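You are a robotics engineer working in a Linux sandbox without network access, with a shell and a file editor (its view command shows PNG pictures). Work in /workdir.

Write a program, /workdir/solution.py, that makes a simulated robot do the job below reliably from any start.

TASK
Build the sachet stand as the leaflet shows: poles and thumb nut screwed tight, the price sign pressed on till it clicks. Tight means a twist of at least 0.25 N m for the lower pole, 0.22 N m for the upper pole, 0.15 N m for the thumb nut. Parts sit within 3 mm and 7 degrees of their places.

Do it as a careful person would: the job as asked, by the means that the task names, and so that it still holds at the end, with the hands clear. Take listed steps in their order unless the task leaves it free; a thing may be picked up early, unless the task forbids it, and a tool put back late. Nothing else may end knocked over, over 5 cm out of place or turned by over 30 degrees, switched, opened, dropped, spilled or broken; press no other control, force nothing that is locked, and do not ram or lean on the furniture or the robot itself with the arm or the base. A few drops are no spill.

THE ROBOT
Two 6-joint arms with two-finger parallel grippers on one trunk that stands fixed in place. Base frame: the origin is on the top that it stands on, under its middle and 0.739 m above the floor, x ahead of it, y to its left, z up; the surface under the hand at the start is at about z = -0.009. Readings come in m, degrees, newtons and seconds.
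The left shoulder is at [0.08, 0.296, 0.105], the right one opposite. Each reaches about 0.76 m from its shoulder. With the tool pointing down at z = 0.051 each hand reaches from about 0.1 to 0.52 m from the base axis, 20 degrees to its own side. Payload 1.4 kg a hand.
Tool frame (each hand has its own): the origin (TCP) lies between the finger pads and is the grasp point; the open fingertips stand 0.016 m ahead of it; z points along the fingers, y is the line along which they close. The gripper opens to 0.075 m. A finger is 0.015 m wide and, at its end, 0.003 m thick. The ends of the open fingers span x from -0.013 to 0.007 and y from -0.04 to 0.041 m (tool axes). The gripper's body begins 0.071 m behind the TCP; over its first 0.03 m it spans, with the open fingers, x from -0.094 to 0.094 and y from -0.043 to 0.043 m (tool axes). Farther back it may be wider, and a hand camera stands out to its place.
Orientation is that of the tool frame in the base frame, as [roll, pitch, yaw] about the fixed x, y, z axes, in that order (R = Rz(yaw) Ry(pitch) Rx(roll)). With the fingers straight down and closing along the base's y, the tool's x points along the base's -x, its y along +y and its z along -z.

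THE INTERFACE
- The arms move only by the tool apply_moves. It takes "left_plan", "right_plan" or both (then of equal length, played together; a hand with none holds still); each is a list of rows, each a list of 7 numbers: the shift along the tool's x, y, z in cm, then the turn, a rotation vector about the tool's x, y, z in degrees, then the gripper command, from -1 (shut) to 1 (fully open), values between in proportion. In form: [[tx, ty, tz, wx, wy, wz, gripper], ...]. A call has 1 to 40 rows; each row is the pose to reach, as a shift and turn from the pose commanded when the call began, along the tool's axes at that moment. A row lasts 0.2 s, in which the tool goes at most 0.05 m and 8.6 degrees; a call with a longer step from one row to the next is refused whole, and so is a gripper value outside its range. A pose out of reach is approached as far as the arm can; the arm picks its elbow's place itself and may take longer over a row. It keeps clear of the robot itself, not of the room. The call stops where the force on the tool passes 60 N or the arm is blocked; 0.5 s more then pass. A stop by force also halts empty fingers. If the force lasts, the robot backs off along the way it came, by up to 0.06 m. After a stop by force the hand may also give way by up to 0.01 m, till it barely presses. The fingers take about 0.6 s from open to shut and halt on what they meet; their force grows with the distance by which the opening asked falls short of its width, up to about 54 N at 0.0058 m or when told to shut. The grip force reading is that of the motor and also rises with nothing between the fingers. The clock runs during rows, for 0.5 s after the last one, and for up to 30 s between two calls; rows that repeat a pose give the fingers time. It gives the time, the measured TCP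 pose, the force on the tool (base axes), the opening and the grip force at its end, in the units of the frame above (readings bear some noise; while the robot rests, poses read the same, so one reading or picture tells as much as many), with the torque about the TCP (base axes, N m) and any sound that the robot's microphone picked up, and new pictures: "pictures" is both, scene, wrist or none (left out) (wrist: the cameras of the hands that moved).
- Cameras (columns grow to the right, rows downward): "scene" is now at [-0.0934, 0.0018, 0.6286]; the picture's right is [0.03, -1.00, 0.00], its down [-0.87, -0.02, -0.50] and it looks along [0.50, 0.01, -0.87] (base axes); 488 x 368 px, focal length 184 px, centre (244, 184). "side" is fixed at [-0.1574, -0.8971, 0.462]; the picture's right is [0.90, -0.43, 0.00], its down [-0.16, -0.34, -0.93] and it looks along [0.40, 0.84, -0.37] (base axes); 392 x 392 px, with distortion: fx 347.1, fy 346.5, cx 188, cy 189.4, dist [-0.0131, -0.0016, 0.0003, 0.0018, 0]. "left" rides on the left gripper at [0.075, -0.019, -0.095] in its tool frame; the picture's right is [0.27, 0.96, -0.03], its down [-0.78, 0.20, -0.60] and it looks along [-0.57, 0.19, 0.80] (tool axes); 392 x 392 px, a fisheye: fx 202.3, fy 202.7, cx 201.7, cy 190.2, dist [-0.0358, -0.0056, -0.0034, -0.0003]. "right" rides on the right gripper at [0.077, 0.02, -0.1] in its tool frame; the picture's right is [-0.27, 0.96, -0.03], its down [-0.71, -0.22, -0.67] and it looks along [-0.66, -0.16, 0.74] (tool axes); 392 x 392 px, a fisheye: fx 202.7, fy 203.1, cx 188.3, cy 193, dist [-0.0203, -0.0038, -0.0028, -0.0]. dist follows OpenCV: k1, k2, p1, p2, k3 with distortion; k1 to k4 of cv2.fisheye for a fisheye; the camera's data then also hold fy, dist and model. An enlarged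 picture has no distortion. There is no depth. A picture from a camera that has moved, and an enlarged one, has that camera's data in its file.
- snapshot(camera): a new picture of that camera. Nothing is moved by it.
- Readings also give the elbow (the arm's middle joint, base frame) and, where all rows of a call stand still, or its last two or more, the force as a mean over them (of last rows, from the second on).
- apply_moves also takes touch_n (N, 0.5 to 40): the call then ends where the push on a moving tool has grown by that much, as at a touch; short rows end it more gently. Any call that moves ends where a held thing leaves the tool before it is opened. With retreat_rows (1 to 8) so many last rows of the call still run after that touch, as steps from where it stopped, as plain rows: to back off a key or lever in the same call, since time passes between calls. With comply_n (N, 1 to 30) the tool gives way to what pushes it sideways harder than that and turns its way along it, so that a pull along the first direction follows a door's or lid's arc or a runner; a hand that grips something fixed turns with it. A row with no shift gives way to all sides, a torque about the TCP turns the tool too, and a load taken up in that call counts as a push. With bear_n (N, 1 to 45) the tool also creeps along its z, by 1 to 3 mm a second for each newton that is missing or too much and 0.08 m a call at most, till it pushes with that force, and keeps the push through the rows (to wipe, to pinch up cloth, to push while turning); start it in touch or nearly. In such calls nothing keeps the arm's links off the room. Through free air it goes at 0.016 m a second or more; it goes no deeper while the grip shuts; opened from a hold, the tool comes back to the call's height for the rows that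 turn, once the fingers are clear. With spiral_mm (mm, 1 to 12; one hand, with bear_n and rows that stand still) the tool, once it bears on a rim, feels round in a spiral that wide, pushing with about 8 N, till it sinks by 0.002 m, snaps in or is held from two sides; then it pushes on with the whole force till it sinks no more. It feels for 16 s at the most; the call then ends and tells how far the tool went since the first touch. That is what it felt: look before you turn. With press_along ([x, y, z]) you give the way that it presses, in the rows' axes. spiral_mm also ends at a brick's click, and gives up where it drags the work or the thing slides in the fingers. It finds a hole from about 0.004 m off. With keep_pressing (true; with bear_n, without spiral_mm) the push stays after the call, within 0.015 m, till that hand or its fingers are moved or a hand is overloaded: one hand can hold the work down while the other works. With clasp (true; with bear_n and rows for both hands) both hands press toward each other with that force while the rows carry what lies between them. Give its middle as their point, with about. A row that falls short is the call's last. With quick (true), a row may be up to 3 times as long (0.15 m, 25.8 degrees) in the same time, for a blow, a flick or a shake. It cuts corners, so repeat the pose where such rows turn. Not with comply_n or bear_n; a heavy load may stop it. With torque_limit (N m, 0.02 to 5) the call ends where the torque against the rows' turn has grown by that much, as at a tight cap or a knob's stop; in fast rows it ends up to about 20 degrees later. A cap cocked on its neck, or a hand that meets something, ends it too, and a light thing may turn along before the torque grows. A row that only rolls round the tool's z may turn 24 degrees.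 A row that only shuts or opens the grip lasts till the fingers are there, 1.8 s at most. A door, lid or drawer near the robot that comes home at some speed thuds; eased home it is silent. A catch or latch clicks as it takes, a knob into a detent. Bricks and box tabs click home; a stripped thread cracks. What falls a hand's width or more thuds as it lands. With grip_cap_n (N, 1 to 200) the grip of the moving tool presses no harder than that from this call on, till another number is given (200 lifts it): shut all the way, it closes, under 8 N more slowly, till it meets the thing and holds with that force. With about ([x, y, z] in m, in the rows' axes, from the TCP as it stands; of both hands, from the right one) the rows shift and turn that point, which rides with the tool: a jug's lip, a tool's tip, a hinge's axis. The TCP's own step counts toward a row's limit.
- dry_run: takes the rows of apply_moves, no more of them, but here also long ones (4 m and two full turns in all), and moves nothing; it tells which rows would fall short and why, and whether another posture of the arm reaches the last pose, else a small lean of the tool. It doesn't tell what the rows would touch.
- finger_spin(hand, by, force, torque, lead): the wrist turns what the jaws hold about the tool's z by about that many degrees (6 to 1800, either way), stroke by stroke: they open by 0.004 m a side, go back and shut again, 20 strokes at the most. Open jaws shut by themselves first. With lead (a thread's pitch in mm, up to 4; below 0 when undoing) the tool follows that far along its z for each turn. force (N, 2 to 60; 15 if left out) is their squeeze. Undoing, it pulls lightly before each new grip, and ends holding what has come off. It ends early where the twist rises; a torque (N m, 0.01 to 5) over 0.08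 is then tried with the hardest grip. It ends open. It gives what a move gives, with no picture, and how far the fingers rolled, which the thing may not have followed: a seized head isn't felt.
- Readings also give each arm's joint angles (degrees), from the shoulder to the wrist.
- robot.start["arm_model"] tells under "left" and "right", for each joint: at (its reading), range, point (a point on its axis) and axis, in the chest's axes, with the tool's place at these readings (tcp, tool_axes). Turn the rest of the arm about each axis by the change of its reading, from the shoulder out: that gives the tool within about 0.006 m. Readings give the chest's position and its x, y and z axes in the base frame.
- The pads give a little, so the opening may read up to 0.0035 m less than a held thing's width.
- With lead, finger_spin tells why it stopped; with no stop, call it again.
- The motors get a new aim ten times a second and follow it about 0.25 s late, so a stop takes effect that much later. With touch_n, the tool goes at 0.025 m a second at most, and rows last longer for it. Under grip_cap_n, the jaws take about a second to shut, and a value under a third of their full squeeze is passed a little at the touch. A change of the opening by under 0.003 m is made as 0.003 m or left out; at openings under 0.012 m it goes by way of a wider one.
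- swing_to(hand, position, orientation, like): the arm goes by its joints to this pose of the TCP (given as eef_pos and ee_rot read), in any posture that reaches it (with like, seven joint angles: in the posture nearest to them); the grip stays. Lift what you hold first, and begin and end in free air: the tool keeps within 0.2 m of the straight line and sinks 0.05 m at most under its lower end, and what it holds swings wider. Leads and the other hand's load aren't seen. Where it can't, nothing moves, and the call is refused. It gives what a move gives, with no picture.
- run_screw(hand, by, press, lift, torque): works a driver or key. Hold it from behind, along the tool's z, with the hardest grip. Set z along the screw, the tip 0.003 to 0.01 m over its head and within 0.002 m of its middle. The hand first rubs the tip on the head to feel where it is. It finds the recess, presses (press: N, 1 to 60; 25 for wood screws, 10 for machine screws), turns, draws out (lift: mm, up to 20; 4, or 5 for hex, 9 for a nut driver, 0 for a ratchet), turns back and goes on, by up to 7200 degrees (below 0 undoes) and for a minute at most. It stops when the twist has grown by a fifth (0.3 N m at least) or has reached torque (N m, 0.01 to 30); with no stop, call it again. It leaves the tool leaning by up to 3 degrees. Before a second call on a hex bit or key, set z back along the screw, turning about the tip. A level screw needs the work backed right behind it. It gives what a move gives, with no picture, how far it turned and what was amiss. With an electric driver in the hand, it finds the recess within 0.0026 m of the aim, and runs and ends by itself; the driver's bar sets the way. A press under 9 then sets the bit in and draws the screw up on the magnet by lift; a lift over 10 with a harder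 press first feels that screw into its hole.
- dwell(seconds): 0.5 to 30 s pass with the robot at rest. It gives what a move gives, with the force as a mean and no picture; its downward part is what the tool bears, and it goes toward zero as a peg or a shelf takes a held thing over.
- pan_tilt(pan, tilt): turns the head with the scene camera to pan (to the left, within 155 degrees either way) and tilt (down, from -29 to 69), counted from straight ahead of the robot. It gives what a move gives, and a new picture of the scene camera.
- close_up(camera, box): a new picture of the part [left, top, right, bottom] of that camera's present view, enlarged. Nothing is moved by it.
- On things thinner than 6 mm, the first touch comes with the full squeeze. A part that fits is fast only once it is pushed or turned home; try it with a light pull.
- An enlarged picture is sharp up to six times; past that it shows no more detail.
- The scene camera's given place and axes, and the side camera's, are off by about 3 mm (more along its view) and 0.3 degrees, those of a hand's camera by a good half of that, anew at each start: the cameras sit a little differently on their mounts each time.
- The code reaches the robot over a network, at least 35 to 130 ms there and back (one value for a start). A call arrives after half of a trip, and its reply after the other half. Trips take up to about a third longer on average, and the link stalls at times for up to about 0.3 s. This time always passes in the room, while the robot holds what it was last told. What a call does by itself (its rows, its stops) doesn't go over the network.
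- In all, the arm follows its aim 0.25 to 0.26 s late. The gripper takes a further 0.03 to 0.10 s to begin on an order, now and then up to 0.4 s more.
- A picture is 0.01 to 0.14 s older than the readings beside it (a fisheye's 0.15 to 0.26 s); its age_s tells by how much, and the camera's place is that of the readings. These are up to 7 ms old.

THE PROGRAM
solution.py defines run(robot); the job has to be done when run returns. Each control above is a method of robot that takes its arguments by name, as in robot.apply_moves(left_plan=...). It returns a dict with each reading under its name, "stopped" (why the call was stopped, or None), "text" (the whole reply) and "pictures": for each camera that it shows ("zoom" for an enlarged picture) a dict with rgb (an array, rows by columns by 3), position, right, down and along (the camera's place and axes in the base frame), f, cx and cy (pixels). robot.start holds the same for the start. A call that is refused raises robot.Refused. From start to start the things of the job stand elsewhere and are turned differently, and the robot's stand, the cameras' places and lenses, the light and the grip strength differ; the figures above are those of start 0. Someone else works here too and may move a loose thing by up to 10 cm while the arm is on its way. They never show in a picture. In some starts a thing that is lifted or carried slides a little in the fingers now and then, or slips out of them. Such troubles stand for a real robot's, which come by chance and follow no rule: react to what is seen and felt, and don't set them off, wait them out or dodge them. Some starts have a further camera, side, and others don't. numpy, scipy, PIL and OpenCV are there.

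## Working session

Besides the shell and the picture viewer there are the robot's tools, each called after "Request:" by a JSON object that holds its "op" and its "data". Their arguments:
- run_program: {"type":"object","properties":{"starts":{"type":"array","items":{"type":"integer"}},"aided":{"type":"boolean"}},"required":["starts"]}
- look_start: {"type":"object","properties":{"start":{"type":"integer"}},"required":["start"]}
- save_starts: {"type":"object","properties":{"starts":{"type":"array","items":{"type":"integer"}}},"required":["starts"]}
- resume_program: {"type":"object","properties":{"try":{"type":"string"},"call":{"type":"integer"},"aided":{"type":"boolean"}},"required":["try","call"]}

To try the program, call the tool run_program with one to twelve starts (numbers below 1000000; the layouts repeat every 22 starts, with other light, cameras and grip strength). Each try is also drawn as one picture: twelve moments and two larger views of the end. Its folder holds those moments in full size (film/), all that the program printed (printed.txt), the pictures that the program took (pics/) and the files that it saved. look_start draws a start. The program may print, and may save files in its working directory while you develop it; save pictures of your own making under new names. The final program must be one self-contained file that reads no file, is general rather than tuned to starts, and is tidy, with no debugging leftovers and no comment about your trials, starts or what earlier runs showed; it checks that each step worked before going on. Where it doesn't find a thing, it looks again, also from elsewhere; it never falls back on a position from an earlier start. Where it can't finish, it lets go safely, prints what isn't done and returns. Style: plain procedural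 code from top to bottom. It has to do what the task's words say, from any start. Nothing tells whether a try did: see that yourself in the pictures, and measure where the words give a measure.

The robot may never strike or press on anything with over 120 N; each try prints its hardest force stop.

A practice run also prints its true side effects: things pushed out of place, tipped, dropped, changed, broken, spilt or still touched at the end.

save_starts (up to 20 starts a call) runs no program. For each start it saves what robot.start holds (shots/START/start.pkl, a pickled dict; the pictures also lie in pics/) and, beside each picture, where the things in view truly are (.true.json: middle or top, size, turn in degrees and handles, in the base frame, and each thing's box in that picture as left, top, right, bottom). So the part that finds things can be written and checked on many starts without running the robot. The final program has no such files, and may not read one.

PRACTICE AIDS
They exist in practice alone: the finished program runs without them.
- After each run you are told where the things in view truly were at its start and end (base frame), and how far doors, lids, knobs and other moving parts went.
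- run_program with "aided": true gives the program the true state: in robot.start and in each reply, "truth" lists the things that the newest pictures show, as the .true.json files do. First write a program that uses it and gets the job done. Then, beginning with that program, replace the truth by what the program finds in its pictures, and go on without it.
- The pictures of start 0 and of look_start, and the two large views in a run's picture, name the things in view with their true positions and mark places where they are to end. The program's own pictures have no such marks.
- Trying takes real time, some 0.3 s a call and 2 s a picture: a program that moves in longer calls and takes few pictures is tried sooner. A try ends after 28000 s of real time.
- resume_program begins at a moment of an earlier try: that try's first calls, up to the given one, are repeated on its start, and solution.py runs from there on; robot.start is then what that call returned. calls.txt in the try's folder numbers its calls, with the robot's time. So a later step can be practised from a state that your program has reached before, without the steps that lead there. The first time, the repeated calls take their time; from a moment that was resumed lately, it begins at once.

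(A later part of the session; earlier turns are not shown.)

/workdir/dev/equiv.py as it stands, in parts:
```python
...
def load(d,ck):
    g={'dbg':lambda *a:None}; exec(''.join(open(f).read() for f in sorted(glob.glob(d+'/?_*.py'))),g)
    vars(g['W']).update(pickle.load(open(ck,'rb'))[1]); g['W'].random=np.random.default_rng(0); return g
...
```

```bash
cd /workdir && cat src/h_steps.py
```

```text
# ---------------------------------------------------------------- joining

TIP, SHOULDER, PITCH = 232.7, 210.6, 1.25
STACK = {
    "collar": Record(edges=(42, 32), seat=18, grasps=[low_pinch(0, 0, tilt, 10, 2.5) for tilt in (10, 20, 30)]),
    "lower pole": Record(edges=(42,), thread=38, seat=32, torque=0.25, grips=3, grasps=[pinch(0, 58, 0, 10, 3)]),
    "upper pole": Record(edges=(116,), thread=112, seat=106, torque=0.22, grips=1, grasps=[pinch(0, 57, 0, 35, 5)]),
    "hub": Record(edges=(TIP, SHOULDER), seat=180, grasps=[low_pinch(0, 0, 42, 9, 5)]),
    "cover": Record(edges=(TIP, SHOULDER), seat=202, grasps=[low_pinch(1, 0, 40, 12, 1)]),
    "nut": Record(edges=(TIP, 227), thread=220, seat=SHOULDER, torque=0.15, grips=1, grasps=[low_pinch(1, 0, 40, 12, 3)]),
    "sign": Record(edges=(TIP, 230), seat=222.7, grasps=[low_pinch(0, 0, 41, 6, 6)]),
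}
HOOK_GRASP = low_pinch(23, 180, 36, 8, 3)
FLOOR, RIM = 4, 22  # of the hub's pockets
STIFFNESS = np.array([1.4, 1.4, 1.4, 0.175, 0.175, 0.175])  # N m per degree
MOUNTED = spread((0.3, 0.3, 0.5), (0.5, 0.5, 4))
HOVER = 0.02


def on_axis(height):
    """The foot's frame, raised to a height of the drawings."""
    return where(named("foot")) @ up(height * MM * size())


def height_of(part):
    return relation(part, named("foot"))[0][2, 3] / (MM * size())


def stand():
    """The foot and all that is on it, from the bottom up."""
    built = [part for part in W.parts if part.parent is named("foot") or part.parent is named("hub")]
    return [named("foot")] + sorted(built, key=height_of)


def outward(arm):
    """The direction from the arm's base to the stand, in degrees about the foot's axis."""
    return heading((on_axis(0) - arm.base.pose)[:, 3]) - heading(on_axis(0)[:, 0])


def sight_stand(cameras, drift=0.3):
    """Measure the top of the stand, which may have drifted by so many mm. False if it wasn't there when last in view."""
    loosen(named("foot"), spread((drift, drift, 0), 0))
    tops = [part for part in stand() if part.name != "hook"][-2:]
    answers = [look(camera, part, draws=4) for camera in cameras for part in tops]
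    W.stand_seen = True in answers or W.stand_seen and False not in answers
    return W.stand_seen


def find_stand():
    """Make sure of the stand's place from afar, and search for it if it has been moved."""
    if W.stand_seen and sight_stand([W.scene], 1):
        return True
    for arm in W.arms:
        travel(arm, lookout(arm, 0), 1)
    foot, hub, parts = named("foot"), named("hub"), stand()
    before = foot.pose
    for part in parts:
        part.found = False
    found = search(foot, 6 if len(parts) < 4 else 1)
    for part in parts:
        part.found = True
    if not found:
        reset(foot, W.table, before, FRESH)
    if hub.parent is foot:
        loosen(hub, spread(0, (0, 0, 15)))
        look(W.scene, hub, draws=30)
    W.stand_seen = False
    W.stand_seen = sight_stand([W.scene]) or found
    return W.stand_seen


def hover(arm, part, goal):
    """Bring the held part just over the pose that goal() gives, by sight. From too near, the collar hides the stud."""
    if not go_to(arm, up(HOVER + 0.014 * (part.name == "collar")) @ goal() @ inverse(part.pose)):
        return False
    for lift in (0.01, 0.003):
        if not check_grip(arm, part) or slid(part) or not sight_stand((arm.camera, W.scene)):
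            return False
        look(W.scene, part)
        glide(arm, up(lift) @ goal() @ inverse(part.pose), 0.003, rest=2)
    return check_grip(arm, part)


def spiral(radius, rows=38, loops=3):
    """Small shifts that wind out to the radius and come back to the middle."""
    along = np.linspace(0, 1, rows)
    out, angle = radius * np.interp(along, [0, 0.1, 0.85, 1], [0, 0.4, 1, 0]), 2 * np.pi * (loops * along + W.random.uniform())
    return np.array([shift(x, y, 0) for x, y in zip(out * np.cos(angle), out * np.sin(angle))])


def look_anew(arm, part, tool):
    """Lift the held part off what it has caught on, to this tool pose, and measure both again."""
    glide(arm, tool, 0.002, rest=2)
    if not check_grip(arm, part):
        return False
    look(W.scene, part)
    return sight_stand((arm.camera, W.scene), 1)


def pass_edge(arm, part, spin, edge):
    """Lower the held part over an edge of the stud. Where it catches, feel round for the hole, ever wider and harder."""
    def tool(height):
        return shift(*lead, 0) @ on_axis(edge + height) @ spin @ inverse(part.pose)

    job, lead = STACK[part.name], np.zeros(2)
    room = edge - max(stop for stop in (*job.edges, getattr(job, "thread", job.seat)) if stop < edge)
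    for count in range(8):
        deeper = 6 if count > 2 and room > 8 else 0
        if count % 2:
            trace(arm, spiral((2.4 + 0.6 * count) * MM) @ tool(-4 - deeper), free=False)
        elif count and not look_anew(arm, part, tool(3)):
            return False
        glide(arm, tool(-5.5 - deeper), 0.002, free=False)
        dbg('EDGE', part.name, edge, count, rel(part, named('foot')), height_of(part))
        if height_of(part) < edge - 2.5 - deeper / 3:
            return holds(arm, part) or check_grip(arm, part)
        lead = np.clip(lead - (where(part) - on_axis(0))[:2, 3] / 2, -3 * MM, 3 * MM)
    return False


def rate_turns(arm, tool, angles, opening, lift=0.0):
    """Scores for a tool pose, given in the foot's frame, turned about the stand's axis by each of the angles."""
    tools = on_axis(0) @ turn("z", angles) @ tool
    return rate(arm, tools, stand(), opening, up(lift) @ tools)


def stroke(arm, tool, opening, lift=0.0):
    """The longest run of such turns that the arm can make, clockwise."""
    angles = outward(arm) - heading(-tool[:, 0]) + np.arange(100, -101, -5)
    able = dict(zip(angles, rate_turns(arm, tool, angles, opening, lift) > 0))
    return np.array(max((list(run) for ok, run in itertools.groupby(angles, able.get) if ok), key=len, default=[]))


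def withdraw(arm):
    glide(arm, where(arm) @ shift(0, 0, -0.04), rest=2)


def look_on_stud(arm, part):
    """See whether a part that has left the fingers at the stud rides on it."""
    job, spin = STACK[part.name], turn("z", heading(relation(part, named("foot"))[0][:, 0]))
    for height in np.clip(height_of(part), job.seat, getattr(job, "thread", job.seat)), job.edges[-1]:
        reset(part, named("foot"), up(height * MM * size()) @ spin, MOUNTED)
        part.found, part.play = True, MOUNTED
        if look(arm.camera, part, draws=6) and look(W.scene, part) is not False:
            return True
    return lose(part)


def thread_on(arm, part, choose):
    """Fetch a part and get it over the stud, turned by the angle that choose() gives. Returns that turn, or None."""
    job = STACK[part.name]
    if not fetch(arm, part, all_round(job.grasps)) or not find_stand():
        return None
    angles = stroke(arm, up(job.edges[0] * MM * size()) @ inverse(part.pose), span(part), HOVER)
    if not len(angles):
        put_away(arm)
        return None
    spin = turn("z", choose(angles))
    if hover(arm, part, lambda: on_axis(job.edges[0]) @ spin):
        if all(pass_edge(arm, part, spin, edge) for edge in job.edges):
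            return spin
        glide(arm, up((job.edges[0] + 20 - height_of(part)) * MM) @ where(arm), 0.003, rest=2)
    if not part.found and norm((where(part) - on_axis(0))[:2, 3]) < 0.008:
        work_fingers(arm, span(part))
        withdraw(arm)
        look_on_stud(arm, part)
    return None


def middle_of(angles):
    return angles.mean()


def mount(arm, part, height):
    """Let go of a part that now rides on the stud."""
    spin = turn("z", heading(relation(part, named("foot"))[0][:, 0]))
    let_go(arm, part)
    reset(part, named("foot"), up(height * MM * size()) @ spin, MOUNTED)
    part.play = MOUNTED


def reach_for(arm, parts, grasps):
    """Bring the open fingers round one of these parts of the stand, by the handiest of the grasps. Returns that part, or None."""
    if not find_stand():
        return None
    choices = list(itertools.product(parts, grasps))
    part, grasp = choices[rate(arm, np.array([where(part) @ grasp for part, grasp in choices]), stand(), span(parts[0])).argmax()]
    set_opening(arm, span(part))
    near = go_to(arm, where(part) @ grasp @ up(-0.04)) and sight_stand([arm.camera])
    return part if near and glide(arm, where(part) @ grasp, 0.005) else None


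def still_there(arm, part):
    """Whether a part that has been let go on the stand has stayed there, as far as the cameras can tell."""
    answers = [look(camera, part, draws=4) for camera in (arm.camera, W.scene)]
    return True in answers or False not in answers or lose(part)


def is_seated(arm, part):
    """Look at a mounted part, and tell whether it is down on its seat."""
    loosen(part, spread((0, 0, 1), 0))
    seen = sight_stand((arm.camera, W.scene), 1.5) or find_stand()
    dbg('HEIGHT', part.name, seen, height_of(part) - STACK[part.name].seat)
    return seen and height_of(part) < STACK[part.name].seat + 2.5


def swivel(arm, angle):
    """Turn the tool about the stand's axis."""
    tool = up(1 * MM) @ inverse(on_axis(0)) @ where(arm)
    return trace(arm, on_axis(0) @ turn("z", np.linspace(0, angle, int(abs(angle) / 4) + 2)) @ tool, free=False)


def pocket(slot, height):
    """A hook's pose in the hub's frame: in the slot at this angle, with its underside at this height."""
    return turn("z", slot) @ shift(19.55 * MM * size(), 0, height * MM * size())


def leaning(share):
    """The tilt that lets one corner of a hook's head dip into its pocket first."""
    return turn("y", -8 * share) @ turn("x", -6 * share)


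def hook_tool():
    """The tool, in the foot's frame, that holds a hook over a slot along the foot's x."""
    return up(STACK["hub"].seat * MM * size()) @ pocket(0, RIM) @ leaning(1) @ HOOK_GRASP


def slot_place(arm):
    """The angle about the foot's axis where a slot is filled, so that the hook can then bring the next slot there."""
    angles = stroke(arm, hook_tool(), 0.026, HOVER)
    return max(angles.mean() - 30, min(angles[-1] + 15, angles.mean())) if len(angles) else outward(arm) + 180


def slip_on(arm, name):
    """Put the collar, the hub or the cover on."""
    part, seat = named(name), STACK[name].seat
    if part.parent is not named("foot"):
        spin = thread_on(arm, part, middle_of)
        if spin is None:
            return False
        for _ in range(12):
            height = height_of(part)
            if height < seat + 1.5:
                break
            tool = on_axis(max(height - 12, seat - 3)) @ spin @ inverse(part.pose)
            glide(arm, tool, 0.002, free=False)
            if height_of(part) > max(height - 2, seat + 1.5):
                trace(arm, spiral(2 * MM, 14, 1) @ tool, free=False)
        dbg('SEAT', height_of(part) - seat)
        if name == "hub":
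            swivel(arm, wrapped(slot_place(arm) - heading(relation(part, named("foot"))[0][:, 0]), 60))
        mount(arm, part, seat if height_of(part) < seat + 3 else height_of(part))
        withdraw(arm)
    if is_seated(arm, part):
        return True
    attach(part, W.table, MOUNTED)
    return False


def twist(arm):
    """The torque that the tool feels about the stand's axis, against a clockwise turn."""
    lever = (where(arm) - on_axis(0))[:3, 3]
    return W.reply[arm.name + "_ft_torque"][2] + np.cross(lever, W.reply[arm.name + "_contact_force"])[2]


def bear(arm, tools, force):
    """Aim the motors so that the tool, led through these true poses, presses down the stand's axis with the force."""
    aims = []
    for q in joints_for(arm.base.pose, np.array([*tools, tools[-1], tools[-1]])):
        axes, pivots = joint_axes(link_poses(arm.base.pose, q))
        aims.append(read_joints(arm, q) - force * np.cross(axes, on_axis(0)[:3, 3] - pivots)[:, 2] / STIFFNESS)
    return not np.isnan(aims).any() and send(arm, link_poses(arm.nominal, np.clip(aims, *JOINT_RANGE))[5])


def tighten(arm, torque, rows):
    """Grip hard, press down and turn on toward this twist, in small steps of so many rows. Returns the twist held."""
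    work_fingers(arm, 0, grip_cap_n=200)
    tool, twists = inverse(on_axis(0)) @ where(arm), []
    for _ in range(14):
        tools = turn("z", np.linspace(0, -np.clip((torque - twist(arm)) / 0.17, 0, 3), rows)) @ tool
        bear(arm, on_axis(0) @ tools, 13)
        tool, twists = tools[-1], twists + [twist(arm)]
    dbg('TIGHT', np.array(twists), W.reply[arm.name + "_contact_force"])
    bear(arm, [where(arm)], 0)
    return sorted(twists)[-4]


def run_down(arm, part):
    """Turn the part stroke by stroke till it resists, then tighten it, in several grips if it gives. True if it is tight."""
    job, resists, held, misses = STACK[part.name], False, [], 0
    for count in range(70):
        tool = up(height_of(part) * MM * size()) @ job.grasps[0]
        angles = stroke(arm, tool, span(part))
        if len(angles) < 6:
            return False
        sits = resists or held or height_of(part) < job.seat - 0.8
        now = angles.mean() + wrapped(heading(-relation(arm, named("foot"))[0][:, 0]) - angles.mean())
        set_opening(arm, span(part))
        trace(arm, on_axis(0) @ turn("z", np.linspace(now, angles[0], int(abs(angles[0] - now) / 7) + 2)) @ tool, rest=2)
        if sits or count % 3 == 0:
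            loosen(part, spread((0, 0, 0.4), (0, 0, 10)))
            if not sight_stand([arm.camera] + [W.scene] * bool(sits), 2 if sits else 0.5) or height_of(part) > job.thread + 8:
                return False
        if sits and height_of(part) < job.seat + 2.5:
            settle(arm, on_axis(0) @ turn("z", angles[0]) @ tool, 1.2 * MM)
            slow = bool(held) and job.grips > 1
            excess = tighten(arm, job.torque + (0.6 if slow else 0.47), 30 if slow else 2) - job.torque
            held = held + [excess] if excess > 0.1 else []
            if held:
                let_go(arm, part)
                if sum(value > 0.3 for value in held) >= job.grips or len(held) >= job.grips + 3:
                    return True
                continue
        set_opening(arm, 0)
        for piece in np.array_split(angles, 1 + len(angles) // 11 * (height_of(part) < job.seat + 1.5)):
            whole = trace(arm, on_axis(0) @ turn("z", piece) @ tool, free=False, grip_cap_n=17 if part.name == "nut" else 22)
            dbg('TWIST', count, whole, round(twist(arm), 2), 'h', round(height_of(part) - job.seat, 1), len(piece))
            resists = not whole or twist(arm) > 0.18
            if resists:
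                break
        misses = misses + 1 if arm.opening < width_of(part) / 2 else 0
        if misses > 1:
            return lose(part)
        swept = 90 + wrapped(angles[0] - heading(-relation(arm, named("foot"))[0][:, 0]) - 90)
        part.pose = up(-PITCH * MM * swept / 360) @ turn("z", -swept) @ part.pose
    return False


def screw_on(arm, name):
    """Put a pole or the nut on its thread, run it down and tighten it."""
    part, job = named(name), STACK[name]
    if part.parent is not named("foot"):
        spin = thread_on(arm, part, lambda angles: angles[len(angles) // 8])
        if spin is None:
            return False
        glide(arm, on_axis(job.thread - 4) @ spin @ inverse(part.pose), 0.002, free=False)
        dbg('THREAD', height_of(part) - job.thread)
        touch = height_of(part)
        tool = up((touch - 3) * MM * size()) @ spin @ inverse(part.pose)
        angles = stroke(arm, tool, span(part))
        angles = angles - 360 * np.round(angles[:1] / 360)
        trace(arm, on_axis(0) @ turn("z", np.r_[0, angles[angles < 0]]) @ tool, free=False)
        mount(arm, part, np.clip(touch + 0.3, job.thread - 3, job.thread - 0.4))
    elif not reach_for(arm, [part], all_round(job.grasps)):
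        return False
    tight = run_down(arm, part)
    work_fingers(arm, span(part), grip_cap_n=200)
    withdraw(arm)
    if not part.found:
        look_on_stud(arm, part)
    return tight and is_seated(arm, part)


def press_on(arm, name):
    """Put the sign on the stud and press harder and harder till it clicks, rocking it a little if it jams."""
    part, seat = named(name), STACK[name].seat
    if part.parent is not named("foot"):
        W.clicked = False
        spin = thread_on(arm, part, middle_of)
        if spin is None:
            return False
        glide(arm, on_axis(seat) @ spin @ inverse(part.pose), 0.002, free=False)
    elif reach_for(arm, [part], all_round(STACK[name].grasps)):
        work_fingers(arm, 0)
    else:
        return False
    tool, pivot = where(arm), on_axis(seat + 6)
    for force, rock in (6, 0), (10, 0), (14, 0), (18, 0), (18, 3), (22, 3), (25, 4), (28, 3), (28, 5), (33, 4), (33, 6):
        tilts = [nudged(np.eye(4), np.r_[0, 0, 0, T[:3, 3]]) for T in spiral(rock * DEG, 24 if rock else 2, 2)]
        if W.clicked or not bear(arm, pivot @ tilts @ inverse(pivot) @ tool, force) or (tool - where(arm))[2, 3] > 0.022:
            break
        dbg('PRESS', force, rock, rel(part, named('foot')), height_of(part))
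    bear(arm, [up(-1.5 * MM) @ tool], 0)
    mount(arm, part, seat + 2 * (not W.clicked))
    withdraw(arm)
    seated = is_seated(arm, part)
    if not W.clicked:
        still_there(arm, part)
    return seated and W.clicked


# ---------------------------------------------------------------- the hooks

def free_slots():
    taken = [heading(part.pose[:, 0]) for part in W.parts if part.parent is named("hub")]
    return np.array([slot for slot in range(0, 360, 60) if all(abs(wrapped(slot - other)) > 30 for other in taken)])


def hub_angle():
    return heading(named("hub").pose[:, 0])


def rate_slots(arm):
    return rate_turns(arm, hook_tool(), hub_angle() + free_slots(), 0.026, HOVER)


def sink_hook(arm, hook, slot):
    """Work the held hook's head into the pocket under it and down to the floor."""
    hub = named("hub")

    def tool(height, share=0.0):
        return where(hub) @ pocket(slot, height) @ leaning(share) @ inverse(hook.pose)

    def depth():
        return relation(hook, hub)[0][2, 3] / (MM * size())

    state = lambda: gap(np.eye(4), inverse(where(hub) @ pocket(slot, RIM)) @ where(hook)) / spread(1, 1)
    for count in range(6):
        glide(arm, tool(RIM - 3.5, 1), 0.002, free=False)
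        dbg('HOOK down', state())
        trace(arm, spiral((2.5 + count / 3) * MM) @ tool(RIM - 3.5, 1), rest=2, free=False)
        loosen(hub, MOUNTED)
        if not check_grip(arm, hook):
            return False
        for camera in (arm.camera, W.scene):
            look(camera, hub, draws=4)
        dbg('HOOK wiggled', state())
        if depth() < RIM - 0.8:
            levelling = np.array([tool(RIM - 6 + 2 * share, share) for share in np.linspace(1, 0, 24)])
            trace(arm, spiral(1.5 * MM, 24, 2) @ levelling, free=False)
            dbg('HOOK level', state())
            stuck = 0
            while depth() > FLOOR + 1.2 and stuck < 3:
                before = depth()
                trace(arm, spiral((1 + stuck) * MM, 12, 1) @ tool(max(before - 7, FLOOR - 4)), free=False)
                stuck += depth() > before - 1
                dbg('HOOK deeper', state())
            if check_grip(arm, hook) and depth() < FLOOR + 2.5:
                return True
        loosen(hub, MOUNTED)
        if not holds(arm, hook) or not look_anew(arm, hook, tool(RIM + 5, depth() > RIM - 2)) or slid(hook):
            break
    glide(arm, up(0.02) @ where(arm), rest=2)
    return False


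def bring_slot(arm):
    """With the hub in its grasp, the hand turns the nearest free slot to where it is filled, or as near as it can."""
    hub, reach = named("hub"), stroke(arm, relation(arm, named("foot"))[0], 0.026)
    if len(free_slots()) and len(reach):
        reach = reach - 360 * np.round(reach.mean() / 360)
        wanted = wrapped(slot_place(arm) - hub_angle() - free_slots())
        angle = np.clip(wanted[np.argmin(np.abs(wanted - reach.mean()))], reach[-1], reach[0])
        swivel(arm, angle)
        hub.pose = hub.pose @ turn("z", angle)
    loosen(hub, MOUNTED)


def turn_hub(arm):
    """Turn the hub by one of its hooks, or by its rim if it has none."""
    hooks = [part for part in W.parts if part.parent is named("hub")]
    part = reach_for(arm, hooks, [HOOK_GRASP]) if hooks else reach_for(arm, [named("hub")], all_round(STACK["hub"].grasps))
    if part:
        work_fingers(arm, 0)
        bring_slot(arm)
        let_go(arm, part)
        withdraw(arm)
        sight_stand((arm.camera, W.scene))


def urgency(hook):
    """A held hook goes in first, and then the one that is hardest to get at, since each hook on the hub takes room."""
    if is_arm(hook.parent) or not hook.found:
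        return 9 if hook.found else -9
    ease = max(rate_grasps(arm, hook, where(hook), grasps_of(hook)).max() for arm in W.arms)
    return 6 - ease if ease > 1 else ease


def hang(arm, count):
    """Drop hooks into the hub's slots till it has so many."""
    hub = named("hub")
    if len(free_slots()) <= 6 - count:
        return True
    for _ in range(4):
        if rate_slots(arm).max() < 0 and put_away(arm):
            turn_hub(arm)
    loose = [part for part in W.parts if part.name == "hook" and part.parent is not hub]
    hook = max(loose, key=urgency)
    if not fetch(arm, hook, HOOK_GRASP[None]) or not find_stand() or rate_slots(arm).max() < 0:
        return False
    off = np.abs(wrapped(hub_angle() + free_slots() - slot_place(arm)))
    slot = free_slots()[np.argmin(off + 360 * (rate_slots(arm) < 0))]
    if not hover(arm, hook, lambda: where(hub) @ pocket(slot, RIM + 1.3) @ leaning(1)) or not sink_hook(arm, hook, slot):
        return False
    reset(hook, hub, pocket(slot, FLOOR), spread((0.3, 0.3, 1), (1, 2, 1)))
    hook.play = spread(0.5, 2)
    bring_slot(arm)
    let_go(arm, hook)
    withdraw(arm)
    sight_stand((arm.camera, W.scene))
    return still_there(arm, hook)


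# ---------------------------------------------------------------- the job

STEPS = [(slip_on, "collar"), (screw_on, "lower pole"), (screw_on, "upper pole"), (slip_on, "hub"),
         *[(hang, count) for count in range(1, 7)], (slip_on, "cover"), (screw_on, "nut"), (press_on, "sign")]


def attempt(step, what):
    """One try at a step, by the arm that is nearer to the stand."""
    for arm in W.arms:
        arm.barred = []
    try:
        done = step(min(W.arms, key=lambda arm: norm((on_axis(0) - arm.base.pose)[:2, 3])), what)
    except W.robot.Refused as refusal:
        print("The robot refused a call:", refusal)
        return False
    dbg('STEP', what, done)
    return done


def finish():
    """Put down what the hands still hold, and take them clear."""
    for arm in W.arms:
        try:
            if put_away(arm):
                park(arm)
        except W.robot.Refused as refusal:
            print("The robot refused a call:", refusal)


def run(robot):
    begin(robot)
    survey()
    left = list(STEPS)
    while left and named("foot").found and any(attempt(*left[0]) for _ in range(6)):
        left.pop(0)
    finish()
    for step, what in left:
        print("Not done:", f"hook {what}" if step is hang else what)
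    if not left:
        print("The sachet stand is built.")
```

```bash
cd /workdir && d=$(ls -d runs/044_start195*); echo $d; ls $d/film; ls $d | grep -E 'scan_|ck_' | tr '\n' ' '; ./dv 044_start195 750 835 'apply|swing|PLAN|MISS|SEARCH|STEP' 200
```

```text
runs/044_start195
00_0s.png
01_72s.png
02_162s.png
03_257s.png
04_405s.png
05_635s.png
06_970s.png
07_1194s.png
08_1380s.png
09_1438s.png
10_1509s.png
11_1591s.png
ck_0151.pkl ck_0186.pkl ck_0362.pkl ck_0465.pkl ck_0502.pkl ck_0557.pkl ck_0622.pkl ck_0709.pkl ck_0753.pkl ck_0834.pkl ck_0857.pkl ck_0880.pkl ck_0897.pkl ck_1002.pkl scan_0011.pkl scan_0069.pkl scan_0079.pkl scan_0081.pkl scan_0089.pkl scan_0091.pkl scan_0099.pkl scan_0102.pkl scan_0110.pkl scan_0112.pkl scan_0120.pkl scan_0122.pkl scan_0130.pkl scan_0132.pkl scan_0140.pkl scan_0142.pkl scan_0150.pkl scan_0778.pkl scan_0780.pkl scan_0815.pkl scan_0817.pkl scan_0848.pkl scan_0871.pkl scan_0894.pkl scan_0922.pkl scan_0938.pkl scan_0954.pkl scan_0970.pkl scan_0999.pkl scan_1028.pkl scan_1044.pkl scan_1063.pkl scan_1082.pkl scan_1110.pkl [753] STEP 4 True
[753] PLAN hook left -.97 [.23 .15 -0. 1.]
[755] mv l 17} t 1259.8 [.3188,.2707,.0948] F [.2,13.0,27.1] M [-2.17,-1.66,.74] w .0238 .0
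[755] MISS 7.0 3
[756] swing_to {'hand': 'left','position': [.32,.27,.09],'orientation': [175.2,7.1,169.5]} t 1260.7 [.3245,.2745,.1024] F [.4,2.2,6.6] M [-.47,-.41,.04] w .0248 .0
[758] mv l 14} t 1264.1 [.2632,.266,.0319] F [.5,-.5,4.3] M [-.11,.02,-.02] w .0251 .5 stops so far: 1,the hardest at 84 N stopped in row 14 (left hand): the force on the tool passed its limit at 84 N
[759] swing_to {'hand': 'left','position': [.26,.27,.03],'orientation': [177.9,-10.2,165.0]} t 1264.9 [.2635,.2683,.0323] F [.9,-.8,3.2] M [-.03,-.06,.0] w .0251 .0 stops so far: 1,the hardest at 84 N
[761] mv l 7} t 1266.9 [.2435,.2585,.0091] F [-.6,1.0,.6] M [-.04,-.04,.07] w .0251 .1 stops so far: 1,the hardest at 84 N
[762] mv l 2} t 1267.9 [.2466,.2574,.0105] F [-.1,1.7,-1.4] M [-.03,-.02,.05] w .0249 .0 stops so far: 1,the hardest at 84 N
[763] mv l 2} t 1268.9 [.2465,.2575,.0104] F [1.7,.7,.3] M [.05,.09,.02] w .0251 .1 stops so far: 1,the hardest at 84 N
[764] mv l 2} t 1270.0 [.2508,.256,.0129] F [.2,1.2,.5] M [-.01,.04,-.04] w .0 40.0 stops so far: 1,the hardest at 84 N
[765] mv l 2} t 1271.2 [.2498,.2579,.0135] F [.4,1.9,.6] M [-.07,.05,.01] w .0249 .2 stops so far: 1,the hardest at 84 N
[766] mv l 7} t 1273.1 [.2503,.2576,.0486] F [.7,.0,-1.7] M [.02,-.03,-.01] w .0251 .0 stops so far: 1,the hardest at 84 N
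[767] mv l 2} t 1274.1 [.2502,.2577,.0488] F [-.3,.9,-.9] M [.0,-.02,-.01] w .0251 .0 stops so far: 1,the hardest at 84 N
[768] SEARCH hook
[769] mv l 12} t 1277.1 [.385,.2154,.3458] F [-.6,.9,-1.8] M [.08,-.04,-.03] w .0251 .0 stops so far: 1,the hardest at 84 N
[769] MISS .5 1
[770] mv r 6} t 1278.9 [.3929,-.2967,.3349] F [-2.0,-.8,-3.2] M [-.02,-.04,-.03] w .075 .0 stops so far: 1,the hardest at 84 N
[770] MISS 1.0 1
[779] mv l 11} t 1287.1 [.2701,.2656,.1723] F [2.7,-1.0,.9] M [.02,.01,-.03] w .0251 .1 stops so far: 1,the hardest at 84 N
[779] MISS .5 3
[780] PLAN hook right -.66 [.44 -.08 -0. .98]
[781] mv l 9} t 1289.8 [.2836,.2563,.3186] F [-.9,-.9,-1.4] M [.01,.04,.03] w .0251 .0 stops so far: 1,the hardest at 84 N
[781] MISS .4 0
[785] mv r 32} t 1297.5 [.2408,.211,.071] F [-1.7,-3.4,-1.3] M [-.01,.03,.0] w .0239 .0 stops so far: 1,the hardest at 84 N
[785] MISS 1.2 3
[787] mv r 7} t 1299.6 [.2498,.2411,.0471] F [-1.9,-3.5,-.4] M [-.01,.02,.05] w .0239 .1 stops so far: 1,the hardest at 84 N
[789] mv r 8} t 1301.8 [.2469,.2564,.0232] F [-1.6,-3.4,-.2] M [-.05,.04,.03] w .0239 .2 stops so far: 1,the hardest at 84 N
[790] mv r 2} t 1302.8 [.2471,.2566,.0234] F [.2,-.5,.9] M [.06,.0,.0] w .0239 .1 stops so far: 1,the hardest at 84 N
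[791] mv r 2} t 1303.8 [.2456,.2562,.0219] F [1.0,-.7,.4] M [.03,.0,-.05] w .0239 .0 stops so far: 1,the hardest at 84 N
[792] mv r 2} t 1304.9 [.2455,.2561,.0219] F [-.6,-.8,1.1] M [.05,.05,-.01] w .0057 51.4 stops so far: 1,the hardest at 84 N
[793] mv r 7} t 1306.9 [.2486,.2535,.0492] F [-.3,-.3,-2.1] M [.04,-.05,-.05] w .0057 52.1 stops so far: 1,the hardest at 84 N
[795] mv r 40} t 1317.8 [.2952,-.1922,.3285] F [-.6,.6,-2.6] M [-.05,-.06,-.02] w .0057 51.7 stops so far: 1,the hardest at 84 N
[796] mv r 23} t 1322.9 [.3866,-.1066,.0559] F [-.4,-.7,1.3] M [-.03,.02,.03] w .0057 52.1 stops so far: 1,the hardest at 84 N
[796] MISS .9 3
[799] mv r 4} t 1324.5 [.3855,-.1071,.0311] F [.0,.0,.2] M [-.04,.03,.02] w .0057 52.5 stops so far: 1,the hardest at 84 N
[800] mv r 4} t 1325.8 [.3862,-.1078,.0286] F [.4,-1.3,3.3] M [-.04,-.07,-.06] w .0057 52.2 stops so far: 1,the hardest at 84 N
[801] mv r 2} t 1326.8 [.3862,-.1065,.0292] F [-1.6,-1.1,-.2] M [.03,-.03,.0] w .0057 51.8 stops so far: 1,the hardest at 84 N
[802] mv r 2} t 1327.9 [.3863,-.1063,.0292] F [-1.4,.4,.7] M [-.01,.02,-.01] w .0127 .0 stops so far: 1,the hardest at 84 N
[803] mv r 2} t 1329.1 [.3864,-.1066,.0292] F [-2.4,.4,.0] M [-.04,.04,.03] w .0248 .0 stops so far: 1,the hardest at 84 N
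[804] mv r 9} t 1331.5 [.3891,-.1063,.0731] F [.1,-.6,-1.3] M [.05,-.02,-.01] w .0248 .0 stops so far: 1,the hardest at 84 N
[805] SEARCH hook
[806] mv l 5} t 1333.1 [.3877,.2103,.3426] F [-1.4,1.5,-3.4] M [-.03,-.05,-.02] w .0251 .0 stops so far: 1,the hardest at 84 N
[806] MISS .5 1
[807] mv r 24} t 1338.5 [.3908,-.2947,.3347] F [-.1,1.5,-1.1] M [-.01,-.06,.0] w .0248 .1 stops so far: 1,the hardest at 84 N
[807] MISS .7 1
[816] mv r 21} t 1348.2 [.4498,-.1281,.1692] F [-.3,-.8,.5] M [-.07,.03,.0] w .0248 .1 stops so far: 1,the hardest at 84 N
[816] MISS .3 3
[817] PLAN hook left -.81 False
[818] mv r 17} t 1352.5 [.2755,-.3353,.3066] F [-.5,.8,1.0] M [.05,-.08,-.02] w .0248 .0 stops so far: 1,the hardest at 84 N
[818] MISS 1.7 0
[819] swing_to {'hand': 'right','position': [.28,-.34,.31],'orientation': [174.6,41.3,163.1]} t 1353.2 [.2753,-.3367,.3062] F [.3,-.1,-1.5] M [-.02,-.01,.0] w .0248 .1 stops so far: 1,the hardest at 8
[821] mv l 21} t 1358.1 [.4049,-.1053,.0703] F [-1.8,2.7,-.7] M [-.06,.01,-.05] w .0251 .1 stops so far: 1,the hardest at 84 N
[821] MISS .6 3
[823] mv l 6} t 1360.0 [.4109,-.1027,.04] F [1.5,-4.1,1.8] M [.01,.05,-.03] w .0251 .2 stops so far: 1,the hardest at 84 N
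[825] mv l 5} t 1361.7 [.4123,-.1028,.0238] F [2.4,-4.7,-.1] M [.01,.04,-.01] w .0251 .1 stops so far: 1,the hardest at 84 N
[826] mv l 2} t 1362.6 [.4113,-.1011,.0233] F [1.9,-4.0,.3] M [-.07,.01,-.01] w .0251 .2 stops so far: 1,the hardest at 84 N
[827] mv l 2} t 1363.8 [.4107,-.1002,.0228] F [1.7,-4.9,.6] M [-.04,.04,-.02] w .006 52.0 stops so far: 1,the hardest at 84 N
[828] mv l 7} t 1365.7 [.412,-.0998,.0599] F [-1.6,3.0,-1.2] M [-.02,.03,-.04] w .006 51.8 stops so far: 1,the hardest at 84 N
[830] mv l 39} t 1374.2 [.3482,.0993,.2424] F [2.3,-1.8,2.0] M [.03,.02,.03] w .006 52.0 stops so far: 1,the hardest at 84 N
[830] MISS .2 3
[834] STEP 5 False
```

```bash
cd /workdir && cat dev/e4.py dev/wrap.py dev/e8.py; cat src/a_head.py; cat mont.py
```

```text
_attempt, _scan, _survey, _search = attempt, scan, survey, search
def attempt(step, what):
    robot, W.robot = W.robot, None; _pk.dump((D.calls, dict(vars(W))), open('ck_%04d.pkl' % D.calls, 'wb')); W.robot = robot
    ok = _attempt(step, what)
    if not ok: print('x', what, D.calls, end='; ')
    return ok
def scan(view, spots, *a):
    robot, W.robot = W.robot, None; W.view = Record(**dict(vars(view), rgb=view.rgb.clip(0, 255).astype(np.uint8), slopes={})); _pk.dump((D.calls, dict(vars(W))), open('scan_%04d.pkl' % D.calls, 'wb')); W.robot = robot; del W.view
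    return _scan(view, spots, *a)
def survey():
    _survey(); compare(truth()); dbg('size', size(), 'table', W.table.pose[2, 3])
def search(part, *a):
    c = D.calls; tell(part.name); ok = _search(part, *a); D.searches = getattr(D, 'searches', 0) + 1
    if D.searches < 8: print('s', part.name, c, int(ok), end='; ')
    assert D.searches < 25
    return ok
def experiment(robot):
    _run(robot)

# ======== development wrapper ========
import pickle as _pk, time as _time, traceback as _tb, os as _os
np.set_printoptions(precision=2, suppress=True, linewidth=170)
D = Record(calls=0, zooms=0, log=None, truth={}, fits=0, events=[], t0=_time.time())
NAMES={'stand foot':'foot','collar':'collar','slotted hub':'hub','hook arm':'hook','hub cover':'cover','lower pole':'lower pole','upper pole':'upper pole','thumb nut':'nut','price sign':'sign'}
def dbg(*a):
    if D.log is None: D.log = open('dbg.txt', 'w')
    print('[%d]' % D.calls, *a, file=D.log, flush=True)
_STD = ('t:', 'left_', 'right_', 'chest', 'head', 'left joints', 'right joints')
class Spy:
    def __init__(self, robot):
        self._r, self.start, self.Refused = robot, robot.start, robot.Refused
    def __getattr__(self, name):
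        def call(**kw):
            try: r = getattr(self._r, name)(**kw)
            except self.Refused as e:
                dbg('REFUSED', name, e); raise
            D.calls += 1; D.zooms += name == 'close_up'
            if name not in ('close_up', 'snapshot', 'dry_run'):
                h = kw.get('hand') or ('left' if 'left_plan' in kw else 'right')
                extra = [l for l in r['text'].split('\n') if not l.startswith(_STD)]
                dbg('  ', name, {k: (len(v) if 'plan' in k else np.round(v, 2).tolist() if not isinstance(v, str) else v) for k, v in kw.items()}, 't', r['t'], r[h + '_eef_pos'], 'F', r[h + '_contact_force'], 'M', r[h + '_ft_torque'], 'w', r[h + '_grip_width'], r[h + '_grip_force'], *extra)
                D.events.append(('move', D.calls, {k: v for k, v in r.items() if k not in ('pictures', 'text', 'truth')}, {a.name: a.aim for a in W.arms}, name, kw))
            if name == 'dry_run' and 'every' not in r['text']: dbg('DRY', r['text'][:300].replace('\n', ' '))
            if r.get('truth'): D.last = r['truth']
            return r
        return call
_match = match
def match(view, part, play, draws=0):
    fit = _match(view, part, play, draws)
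    if fit is None:
        dbg('fit', view.camera.name, part.name, None); return fit
    H, m = measurement(view.camera, part, fit)
    g = gap(relation(part, view.camera)[0], fit.pose)
    txt = '%s %s sup %.2f sh %.2f sur %.0f' % (view.camera.name, part.name, fit.support, fit.share, surprise(H, m))
    dbg('fit', txt, 'mm', np.round(g[:3] / MM, 1), 'deg', np.round(g[3:] / DEG, 1))
    D.events.append(('fit', D.calls, view.camera.name, [p is part for p in W.parts].index(True) if any(p is part for p in W.parts) else -1, fit.pose, fit.rates, fit.misfit, fit.support, fit.share, size(), D.zooms - 1, part.name))
    if view.rgb.shape[1] < 500:
        im = np.clip(view.rgb * 1.3, 0, 255).astype(np.uint8)[..., ::-1].copy()
        for u, w in zip(fit.edges.pixels, fit.weight):
            cv2.circle(im, tuple(np.round(u * 16).astype(int).tolist()), 12, (255, 255, 255) if w > 0.3 else (255, 0, 255), -1, cv2.LINE_AA, 4)
        cv2.putText(im, '%d %s' % (D.calls, txt), (2, 12), 0, 0.42, (0, 255, 255), 1, cv2.LINE_AA)
        D.fits += 1; cv2.imwrite('fit_%04d_%03d.jpg' % (D.calls, D.fits % 1000), im)
    return fit
def checkpoint(name):
    robot, W.robot = W.robot, None
    _pk.dump((D.calls, dict(vars(W))), open('ck_%s.pkl' % name, 'wb')); W.robot = robot
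    dbg('CHECKPOINT', name); print(name[:5], D.calls, end='; ')
def restore(robot, path):
    D.base, state = _pk.load(open(path, 'rb')); vars(W).update(state); W.robot = robot; D.calls = D.base
    for p in W.parts: p.kind = KINDS[p.name]; p.refuted = getattr(p, 'refuted', []); p.awry = getattr(p, 'awry', False); p.lost = getattr(p, 'lost', False); p.sure = getattr(p, 'sure', True)
    for a in W.arms: a.gripped = a.grip; a.barred = getattr(a, 'barred', [])
    W.random = np.random.default_rng(0); W.other_end = getattr(W, 'other_end', 0.18)
def truth(name=None, camera='scene'):
    T = W.robot.snapshot(camera=camera).get('truth', [])
    return [t for t in T if name is None or NAMES.get(t['name']) in name]
def tell(*names):
    for t in truth(names): dbg('TRUTH', t['name'], t['centre'], 'yaw', t['yaw'], 'tilt', t['tilt'], t['foot_top_z'])
def tpose(t, sc):
    k = KINDS[NAMES[t['name']]]; R = turn('z', t['yaw'])
    if t['tilt'] > 45: return shift(*t['centre'][:2], 0.0125 * sc) @ R @ turn('y', 90) @ shift(0, 0, -k.middle[2] * sc)
    return shift(*t['centre'][:2], 0) @ R @ shift(-k.middle[0] * sc, 0, 0)
def compare(T):
    for p in W.parts:
        c = carry(scaled(where(p)), p.kind.middle[None])[0]
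        t = min([t for t in T if NAMES.get(t['name']) == p.name], key=lambda t: norm(c - t['centre']), default=None)
        if t and p.found: dbg('CMP', p.name, np.round((c - t['centre']) / MM, 1), 'yaw %.0f/%.0f' % (heading(where(p)[:, 0]), t['yaw']), 'tilt', t['tilt'])
_run = globals().get('run')
def run(robot):
    try: experiment(Spy(robot))
    except Exception: print(_tb.format_exc()[-200:]); dbg(_tb.format_exc())
    _pk.dump(D.events, open('events.pkl', 'wb')); print('calls', D.calls, 'real s', round(_time.time() - D.t0))
def rel(part, base):
    A, B = where(part), where(base)
    return np.round(np.r_[(A[:3, 3] - B[:3, 3]) / MM, (A[:2, 2] - B[:2, 2]) / DEG, wrapped(heading(A[:, 0]) - heading(B[:, 0]))], 1)
def experiment(robot):
    restore(robot, '/workdir/runs/036_start81/ck_0469.pkl')
    attempt(slip_on, "hub")
"""Builds the sachet stand: collar, two poles, hub, six hooks, cover, thumb nut and price sign.

One Kalman filter holds the poses of all parts together with the errors of both arms and of the cameras.
It is fed by fitting the parts' outlines to enlarged pictures. Poses are 4 x 4 matrices in metres,
joint angles are in degrees, and the drawings of the parts and of the arm are in millimetres.
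"""
import contextlib
import itertools
import re
from types import SimpleNamespace as Record

import cv2
import numpy as np
from scipy.linalg import block_diag
from scipy.spatial import ConvexHull
from scipy.spatial.transform import Rotation

MM, DEG = 0.001, np.pi / 180
inverse, norm = np.linalg.inv, np.linalg.norm
W = Record()
import sys
from PIL import Image, ImageDraw
def mont(out, files, cols, scale=1.0):
    ims=[Image.open(f).convert('RGB') for f in files]
    w=max(i.width for i in ims);h=max(i.height for i in ims)
    rows=(len(ims)+cols-1)//cols
    M=Image.new('RGB',(w*cols,h*rows))
    for k,i in enumerate(ims):
        d=ImageDraw.Draw(i); d.text((2,i.height-12),files[k].split('/')[-1],fill=(255,255,0))
        M.paste(i,((k%cols)*w,(k//cols)*h))
    if scale!=1: M=M.resize((int(M.width*scale),int(M.height*scale)),Image.LANCZOS)
    M.save(out)
if __name__=='__main__':
    mont(sys.argv[1], sys.argv[4:], int(sys.argv[2]), float(sys.argv[3]))
```

```bash
cd /workdir && cat src/b_geometry.py
```

```text
# ---------------------------------------------------------------- geometry

def shift(x, y, z):
    T = np.eye(4)
    T[:3, 3] = x, y, z
    return T


def up(height):
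    return shift(0, 0, height)


def turn(axis, degrees):
    """Rotation about "x", "y" or "z"; an array of angles gives an array of poses."""
    angle = np.radians(degrees)
    i = "xyz".index(axis)
    j, k = (i + 1) % 3, (i + 2) % 3
    T = np.zeros(np.shape(angle) + (4, 4))
    T[..., i, i] = T[..., 3, 3] = 1
    T[..., j, j] = T[..., k, k] = np.cos(angle)
    T[..., k, j], T[..., j, k] = np.sin(angle), -np.sin(angle)
    return T


def pose_from(position, rotation):
    T = shift(*position)
    T[:3, :3] = rotation.as_matrix()
    return T


def carry(T, points):
    return points @ np.swapaxes(T[..., :3, :3], -1, -2) + T[..., None, :3, 3]


def nudged(T, step):
    """T shifted by step[:3] and turned about its own origin by step[3:], both in its parent's axes."""
    moved = shift(*(T[:3, 3] + step[:3]))
    moved[:3, :3] = cv2.Rodrigues(np.array(step[3:6], float))[0] @ T[:3, :3]
    return moved


def gap(A, B):
    """The step that nudges A onto B."""
    return np.r_[B[:3, 3] - A[:3, 3], Rotation.from_matrix(B[:3, :3] @ A[:3, :3].T).as_rotvec()]


def heading(vector):
    return np.degrees(np.arctan2(vector[1], vector[0]))


def wrapped(degrees, period=360):
    return (degrees + period / 2) % period - period / 2


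def solid(points, turned=False):
    """The convex body round the points (mm): its corners, its planes and its bounds."""
    corners = np.array(points, float) * MM
    return Record(corners=corners, planes=np.unique(ConvexHull(corners).equations.round(6), axis=0), turned=turned,
                  middle=(corners.min(0) + corners.max(0)) / 2, half=np.ptp(corners, axis=0) / 2)


def ring(radius, z, sides=48):
    angles = np.arange(sides + 1) * 2 * np.pi / sides
    return np.c_[radius * np.cos(angles), radius * np.sin(angles), np.full(sides + 1, z)]


def lathe(*profile, sides=48):
    return solid(np.vstack([ring(radius, z, sides)[1:] for radius, z in profile]), turned=True)


def disc(radius, low, high, bevel=0.0, sides=48):
    return lathe((radius - bevel, low), (radius, low + bevel), (radius, high - bevel), (radius - bevel, high), sides=sides)


def block(xs, ys, zs, bevel=0.0):
    corners = np.array(list(itertools.product(xs, ys, zs)), float)
    inward = bevel * np.sign(corners.mean(0) - corners)
    return solid(np.vstack([corners + inward * (1 - keep) for keep in np.eye(3)]))


# ---------------------------------------------------------------- the arms

JOINT_RANGE = np.array([[-148, -88, 2, -88, -88, -118], [148, 118, 175, 88, 88, 118]])
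ARM_SOLIDS = [(0, disc(40, 0, 70, sides=12)), (0, block((-40, 57), (-43, 43), (68, 143))),
              (1, block((-40, 40), (-45, 45), (0, 305))), (2, block((-40, 280), (-42, 42), (-20, 100))),
              (3, block((-35, 85), (-35, 35), (-110, 35))),
              (5, block((-76, -12), (-32, 32), (-200, -85))), (5, block((-15, 105), (-35, 35), (-135, -95)))]


def link_poses(base, q):
    """Turret, upper arm, forearm, wrist, neck and tool for the joint angles q (one set or many)."""
    turret = base @ turn("z", q[..., 0])
    upper = turret @ shift(0.02, 0, 0.105) @ turn("y", q[..., 1])
    fore = upper @ shift(0, 0, 0.264) @ turn("y", q[..., 2] - 90)
    wrist = fore @ shift(0.245, 0, 0.06) @ turn("y", q[..., 3] - 90)
    neck = wrist @ shift(0, 0, -0.074) @ turn("x", q[..., 4])
    tool = neck @ turn("z", q[..., 5]) @ shift(-0.044, 0, -0.1663) @ turn("y", 180)
    return turret, upper, fore, wrist, neck, tool


def joint_axes(links):
    """The six joints' directions and a point on each."""
    frames = [(links[k], axis) for k, axis in ((0, 2), (1, 1), (2, 1), (3, 1), (4, 0), (4, 2))]
    return np.array([T[:3, axis] for T, axis in frames]), np.array([T[:3, 3] for T, _ in frames])


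def joints_for(base, T):
    """Joint angles that put the tool at T (one pose or many); NaN where it is out of reach."""
    T = inverse(base) @ T
    neck = T[..., :3, 3] + T[..., :3, :3] @ [-0.044, 0, -0.1663]
    swing = np.degrees(np.arctan2(neck[..., 1], neck[..., 0]))
    M = turn("z", -swing) @ T @ turn("y", 180)
    pitch = np.arctan2(M[..., 0, 2], M[..., 2, 2])
    out = np.hypot(neck[..., 0], neck[..., 1]) + 0.074 * np.sin(pitch) - 0.02
    rise = neck[..., 2] + 0.074 * np.cos(pitch) - 0.105
    upper, fore = 0.264, np.hypot(0.245, 0.06)
    cosine = (out ** 2 + rise ** 2 - upper ** 2 - fore ** 2) / (2 * upper * fore)
    bend = np.arccos(np.where(np.abs(cosine) <= 1, cosine, np.nan))
    shoulder = np.arctan2(out, rise) - np.arctan2(fore * np.sin(bend), upper + fore * np.cos(bend))
    elbow = bend + np.arctan2(0.06, 0.245)
    lean, roll = np.arcsin(np.clip(-M[..., 1, 2], -1, 1)), np.arctan2(M[..., 1, 0], M[..., 1, 1])
    return np.degrees(np.stack([swing * DEG, shoulder, elbow, pitch - shoulder - elbow + np.pi, lean, roll], -1))


def joint_margin(q):
    """Degrees left to the nearest joint stop; negative beyond one or out of reach."""
    return np.nan_to_num(np.minimum(q - JOINT_RANGE[0], JOINT_RANGE[1] - q).min(-1), nan=-99)


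def hand_solids(opening, margin):
    """Fingers and gripper body in the tool frame, for an opening and a margin in mm."""
    side = [(7, 16, 3), (-6, 16, 3), (-19, 0, 5), (-35, -20, 9), (-55, -40, 14), (7, -40, 18), (-85, -62, 22), (7, -62, 22)]
    fingers = [solid([(x + np.sign(x) * margin, sign * (opening / 2 + y), z + margin)
                      for x, z, thick in side for y in (-margin, thick + margin)]) for sign in (1, -1)]
    return fingers + [block((-95, 8 + margin), (-60, 60), (-85, -62))]


# ---------------------------------------------------------------- the kit

def kind(colour, solids, marks=(), bulk=()):
    """A part's drawing. The marks are edges within its upward faces; the bulk takes room but shows no useful edges."""
    corners = np.vstack([s.corners for s in solids])
    middle = (corners.min(0) + corners.max(0)) / 2
    return Record(colour=colour, solids=solids, bodies=[*solids, *bulk], marks=[np.array(line, float) * MM for line in marks],
                  corners=corners, middle=middle, radius=norm(corners - middle, axis=1).max(), height=corners[:, 2].max())


T_SLOT = np.array([(28.7, -4.05), (23.8, -4.05), (23.8, -6.85), (15.3, -6.85),
                   (15.3, 6.85), (23.8, 6.85), (23.8, 4.05), (28.7, 4.05)])
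HUB_TOP = np.vstack([np.c_[T_SLOT, np.full(8, 22)], ring(29, 22)[2:7]])
PAINTS = {"red": (-2, 26), "yellow": (45, 24), "green": (130, 45), "blue": (220, 30)}
HUES = dict(PAINTS, brass=PAINTS["yellow"])
KINDS = {
    "foot": kind("white", [lathe((3.85, 32), (3.85, 40), (2.95, 42)), disc(5, 31.4, 32)],
                 bulk=[disc(70, 0, 18), disc(5, 18, 32)]),
    "collar": kind("red", [disc(21, 0, 14, 0.85)], [ring(5.45, 14)]),
    "lower pole": kind("steel", [lathe((12.5, 0), (12.5, 72.9), (11.4, 74)), lathe((3.85, 74), (3.85, 82), (2.95, 84))],
                       [ring(11.4, 74)]),
    "upper pole": kind("steel", [lathe((12.5, 0), (12.5, 73.1), (11.6, 74)), lathe((6.25, 74), (6.25, 104.1), (5.8, 104.6)),
                                 lathe((3.3, 104.6), (3.3, 125), (2.95, 126.7))], [ring(11.6, 74)]),
    "hub": kind("blue", [disc(29, 0, 22)], [ring(6.8, 22), *carry(turn("z", np.arange(6) * 60), HUB_TOP)]),
    "hook": kind("yellow", [block((-4, 4), (-6.6, 6.6), (0, 17.8), 0.4), block((0, 70), (-3.75, 3.75), (0, 17.8), 0.4),
                            block((63.5, 70), (-3.75, 3.75), (10, 26.5), 0.4)]),
    "cover": kind("green", [disc(29, 0, 8, 0.85)], [ring(6.8, 8)]),
    "nut": kind("brass", [disc(14, 0, 12, 0.5, 12)], [ring(4.4, 12)]),
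    "sign": kind("red", [lathe((21.5, 0), (22.2, 0.7), (22.2, 31.1), (20.3, 33))]),
}
```

```bash
cd /workdir && cat > tmp/showscan.py <<'E'
import sys, pickle
sys.path.insert(0,'/workdir')
from PIL import Image
d=sys.argv[1]; fs=[]
for n in sys.argv[2:]:
    c,s=pickle.load(open(f'{d}/scan_{n}.pkl','rb'))
    im=Image.fromarray(s['view'].rgb); print(n, im.size, s['view'].camera.name)
    im.thumbnail((900,900)); im.save(f'tmp/sc_{n}.png')
E
python tmp/showscan.py runs/044_start195 0778 0815 0848 0817 && python mont.py tmp/m.png 2 1 tmp/sc_0778.png tmp/sc_0815.png tmp/sc_0848.png runs/044_start195/film/08_1380s.png
```

```text
0778 (1854, 713) scene
0815 (1854, 713) scene
0848 (1854, 713) scene
0817 (392, 392) right
```

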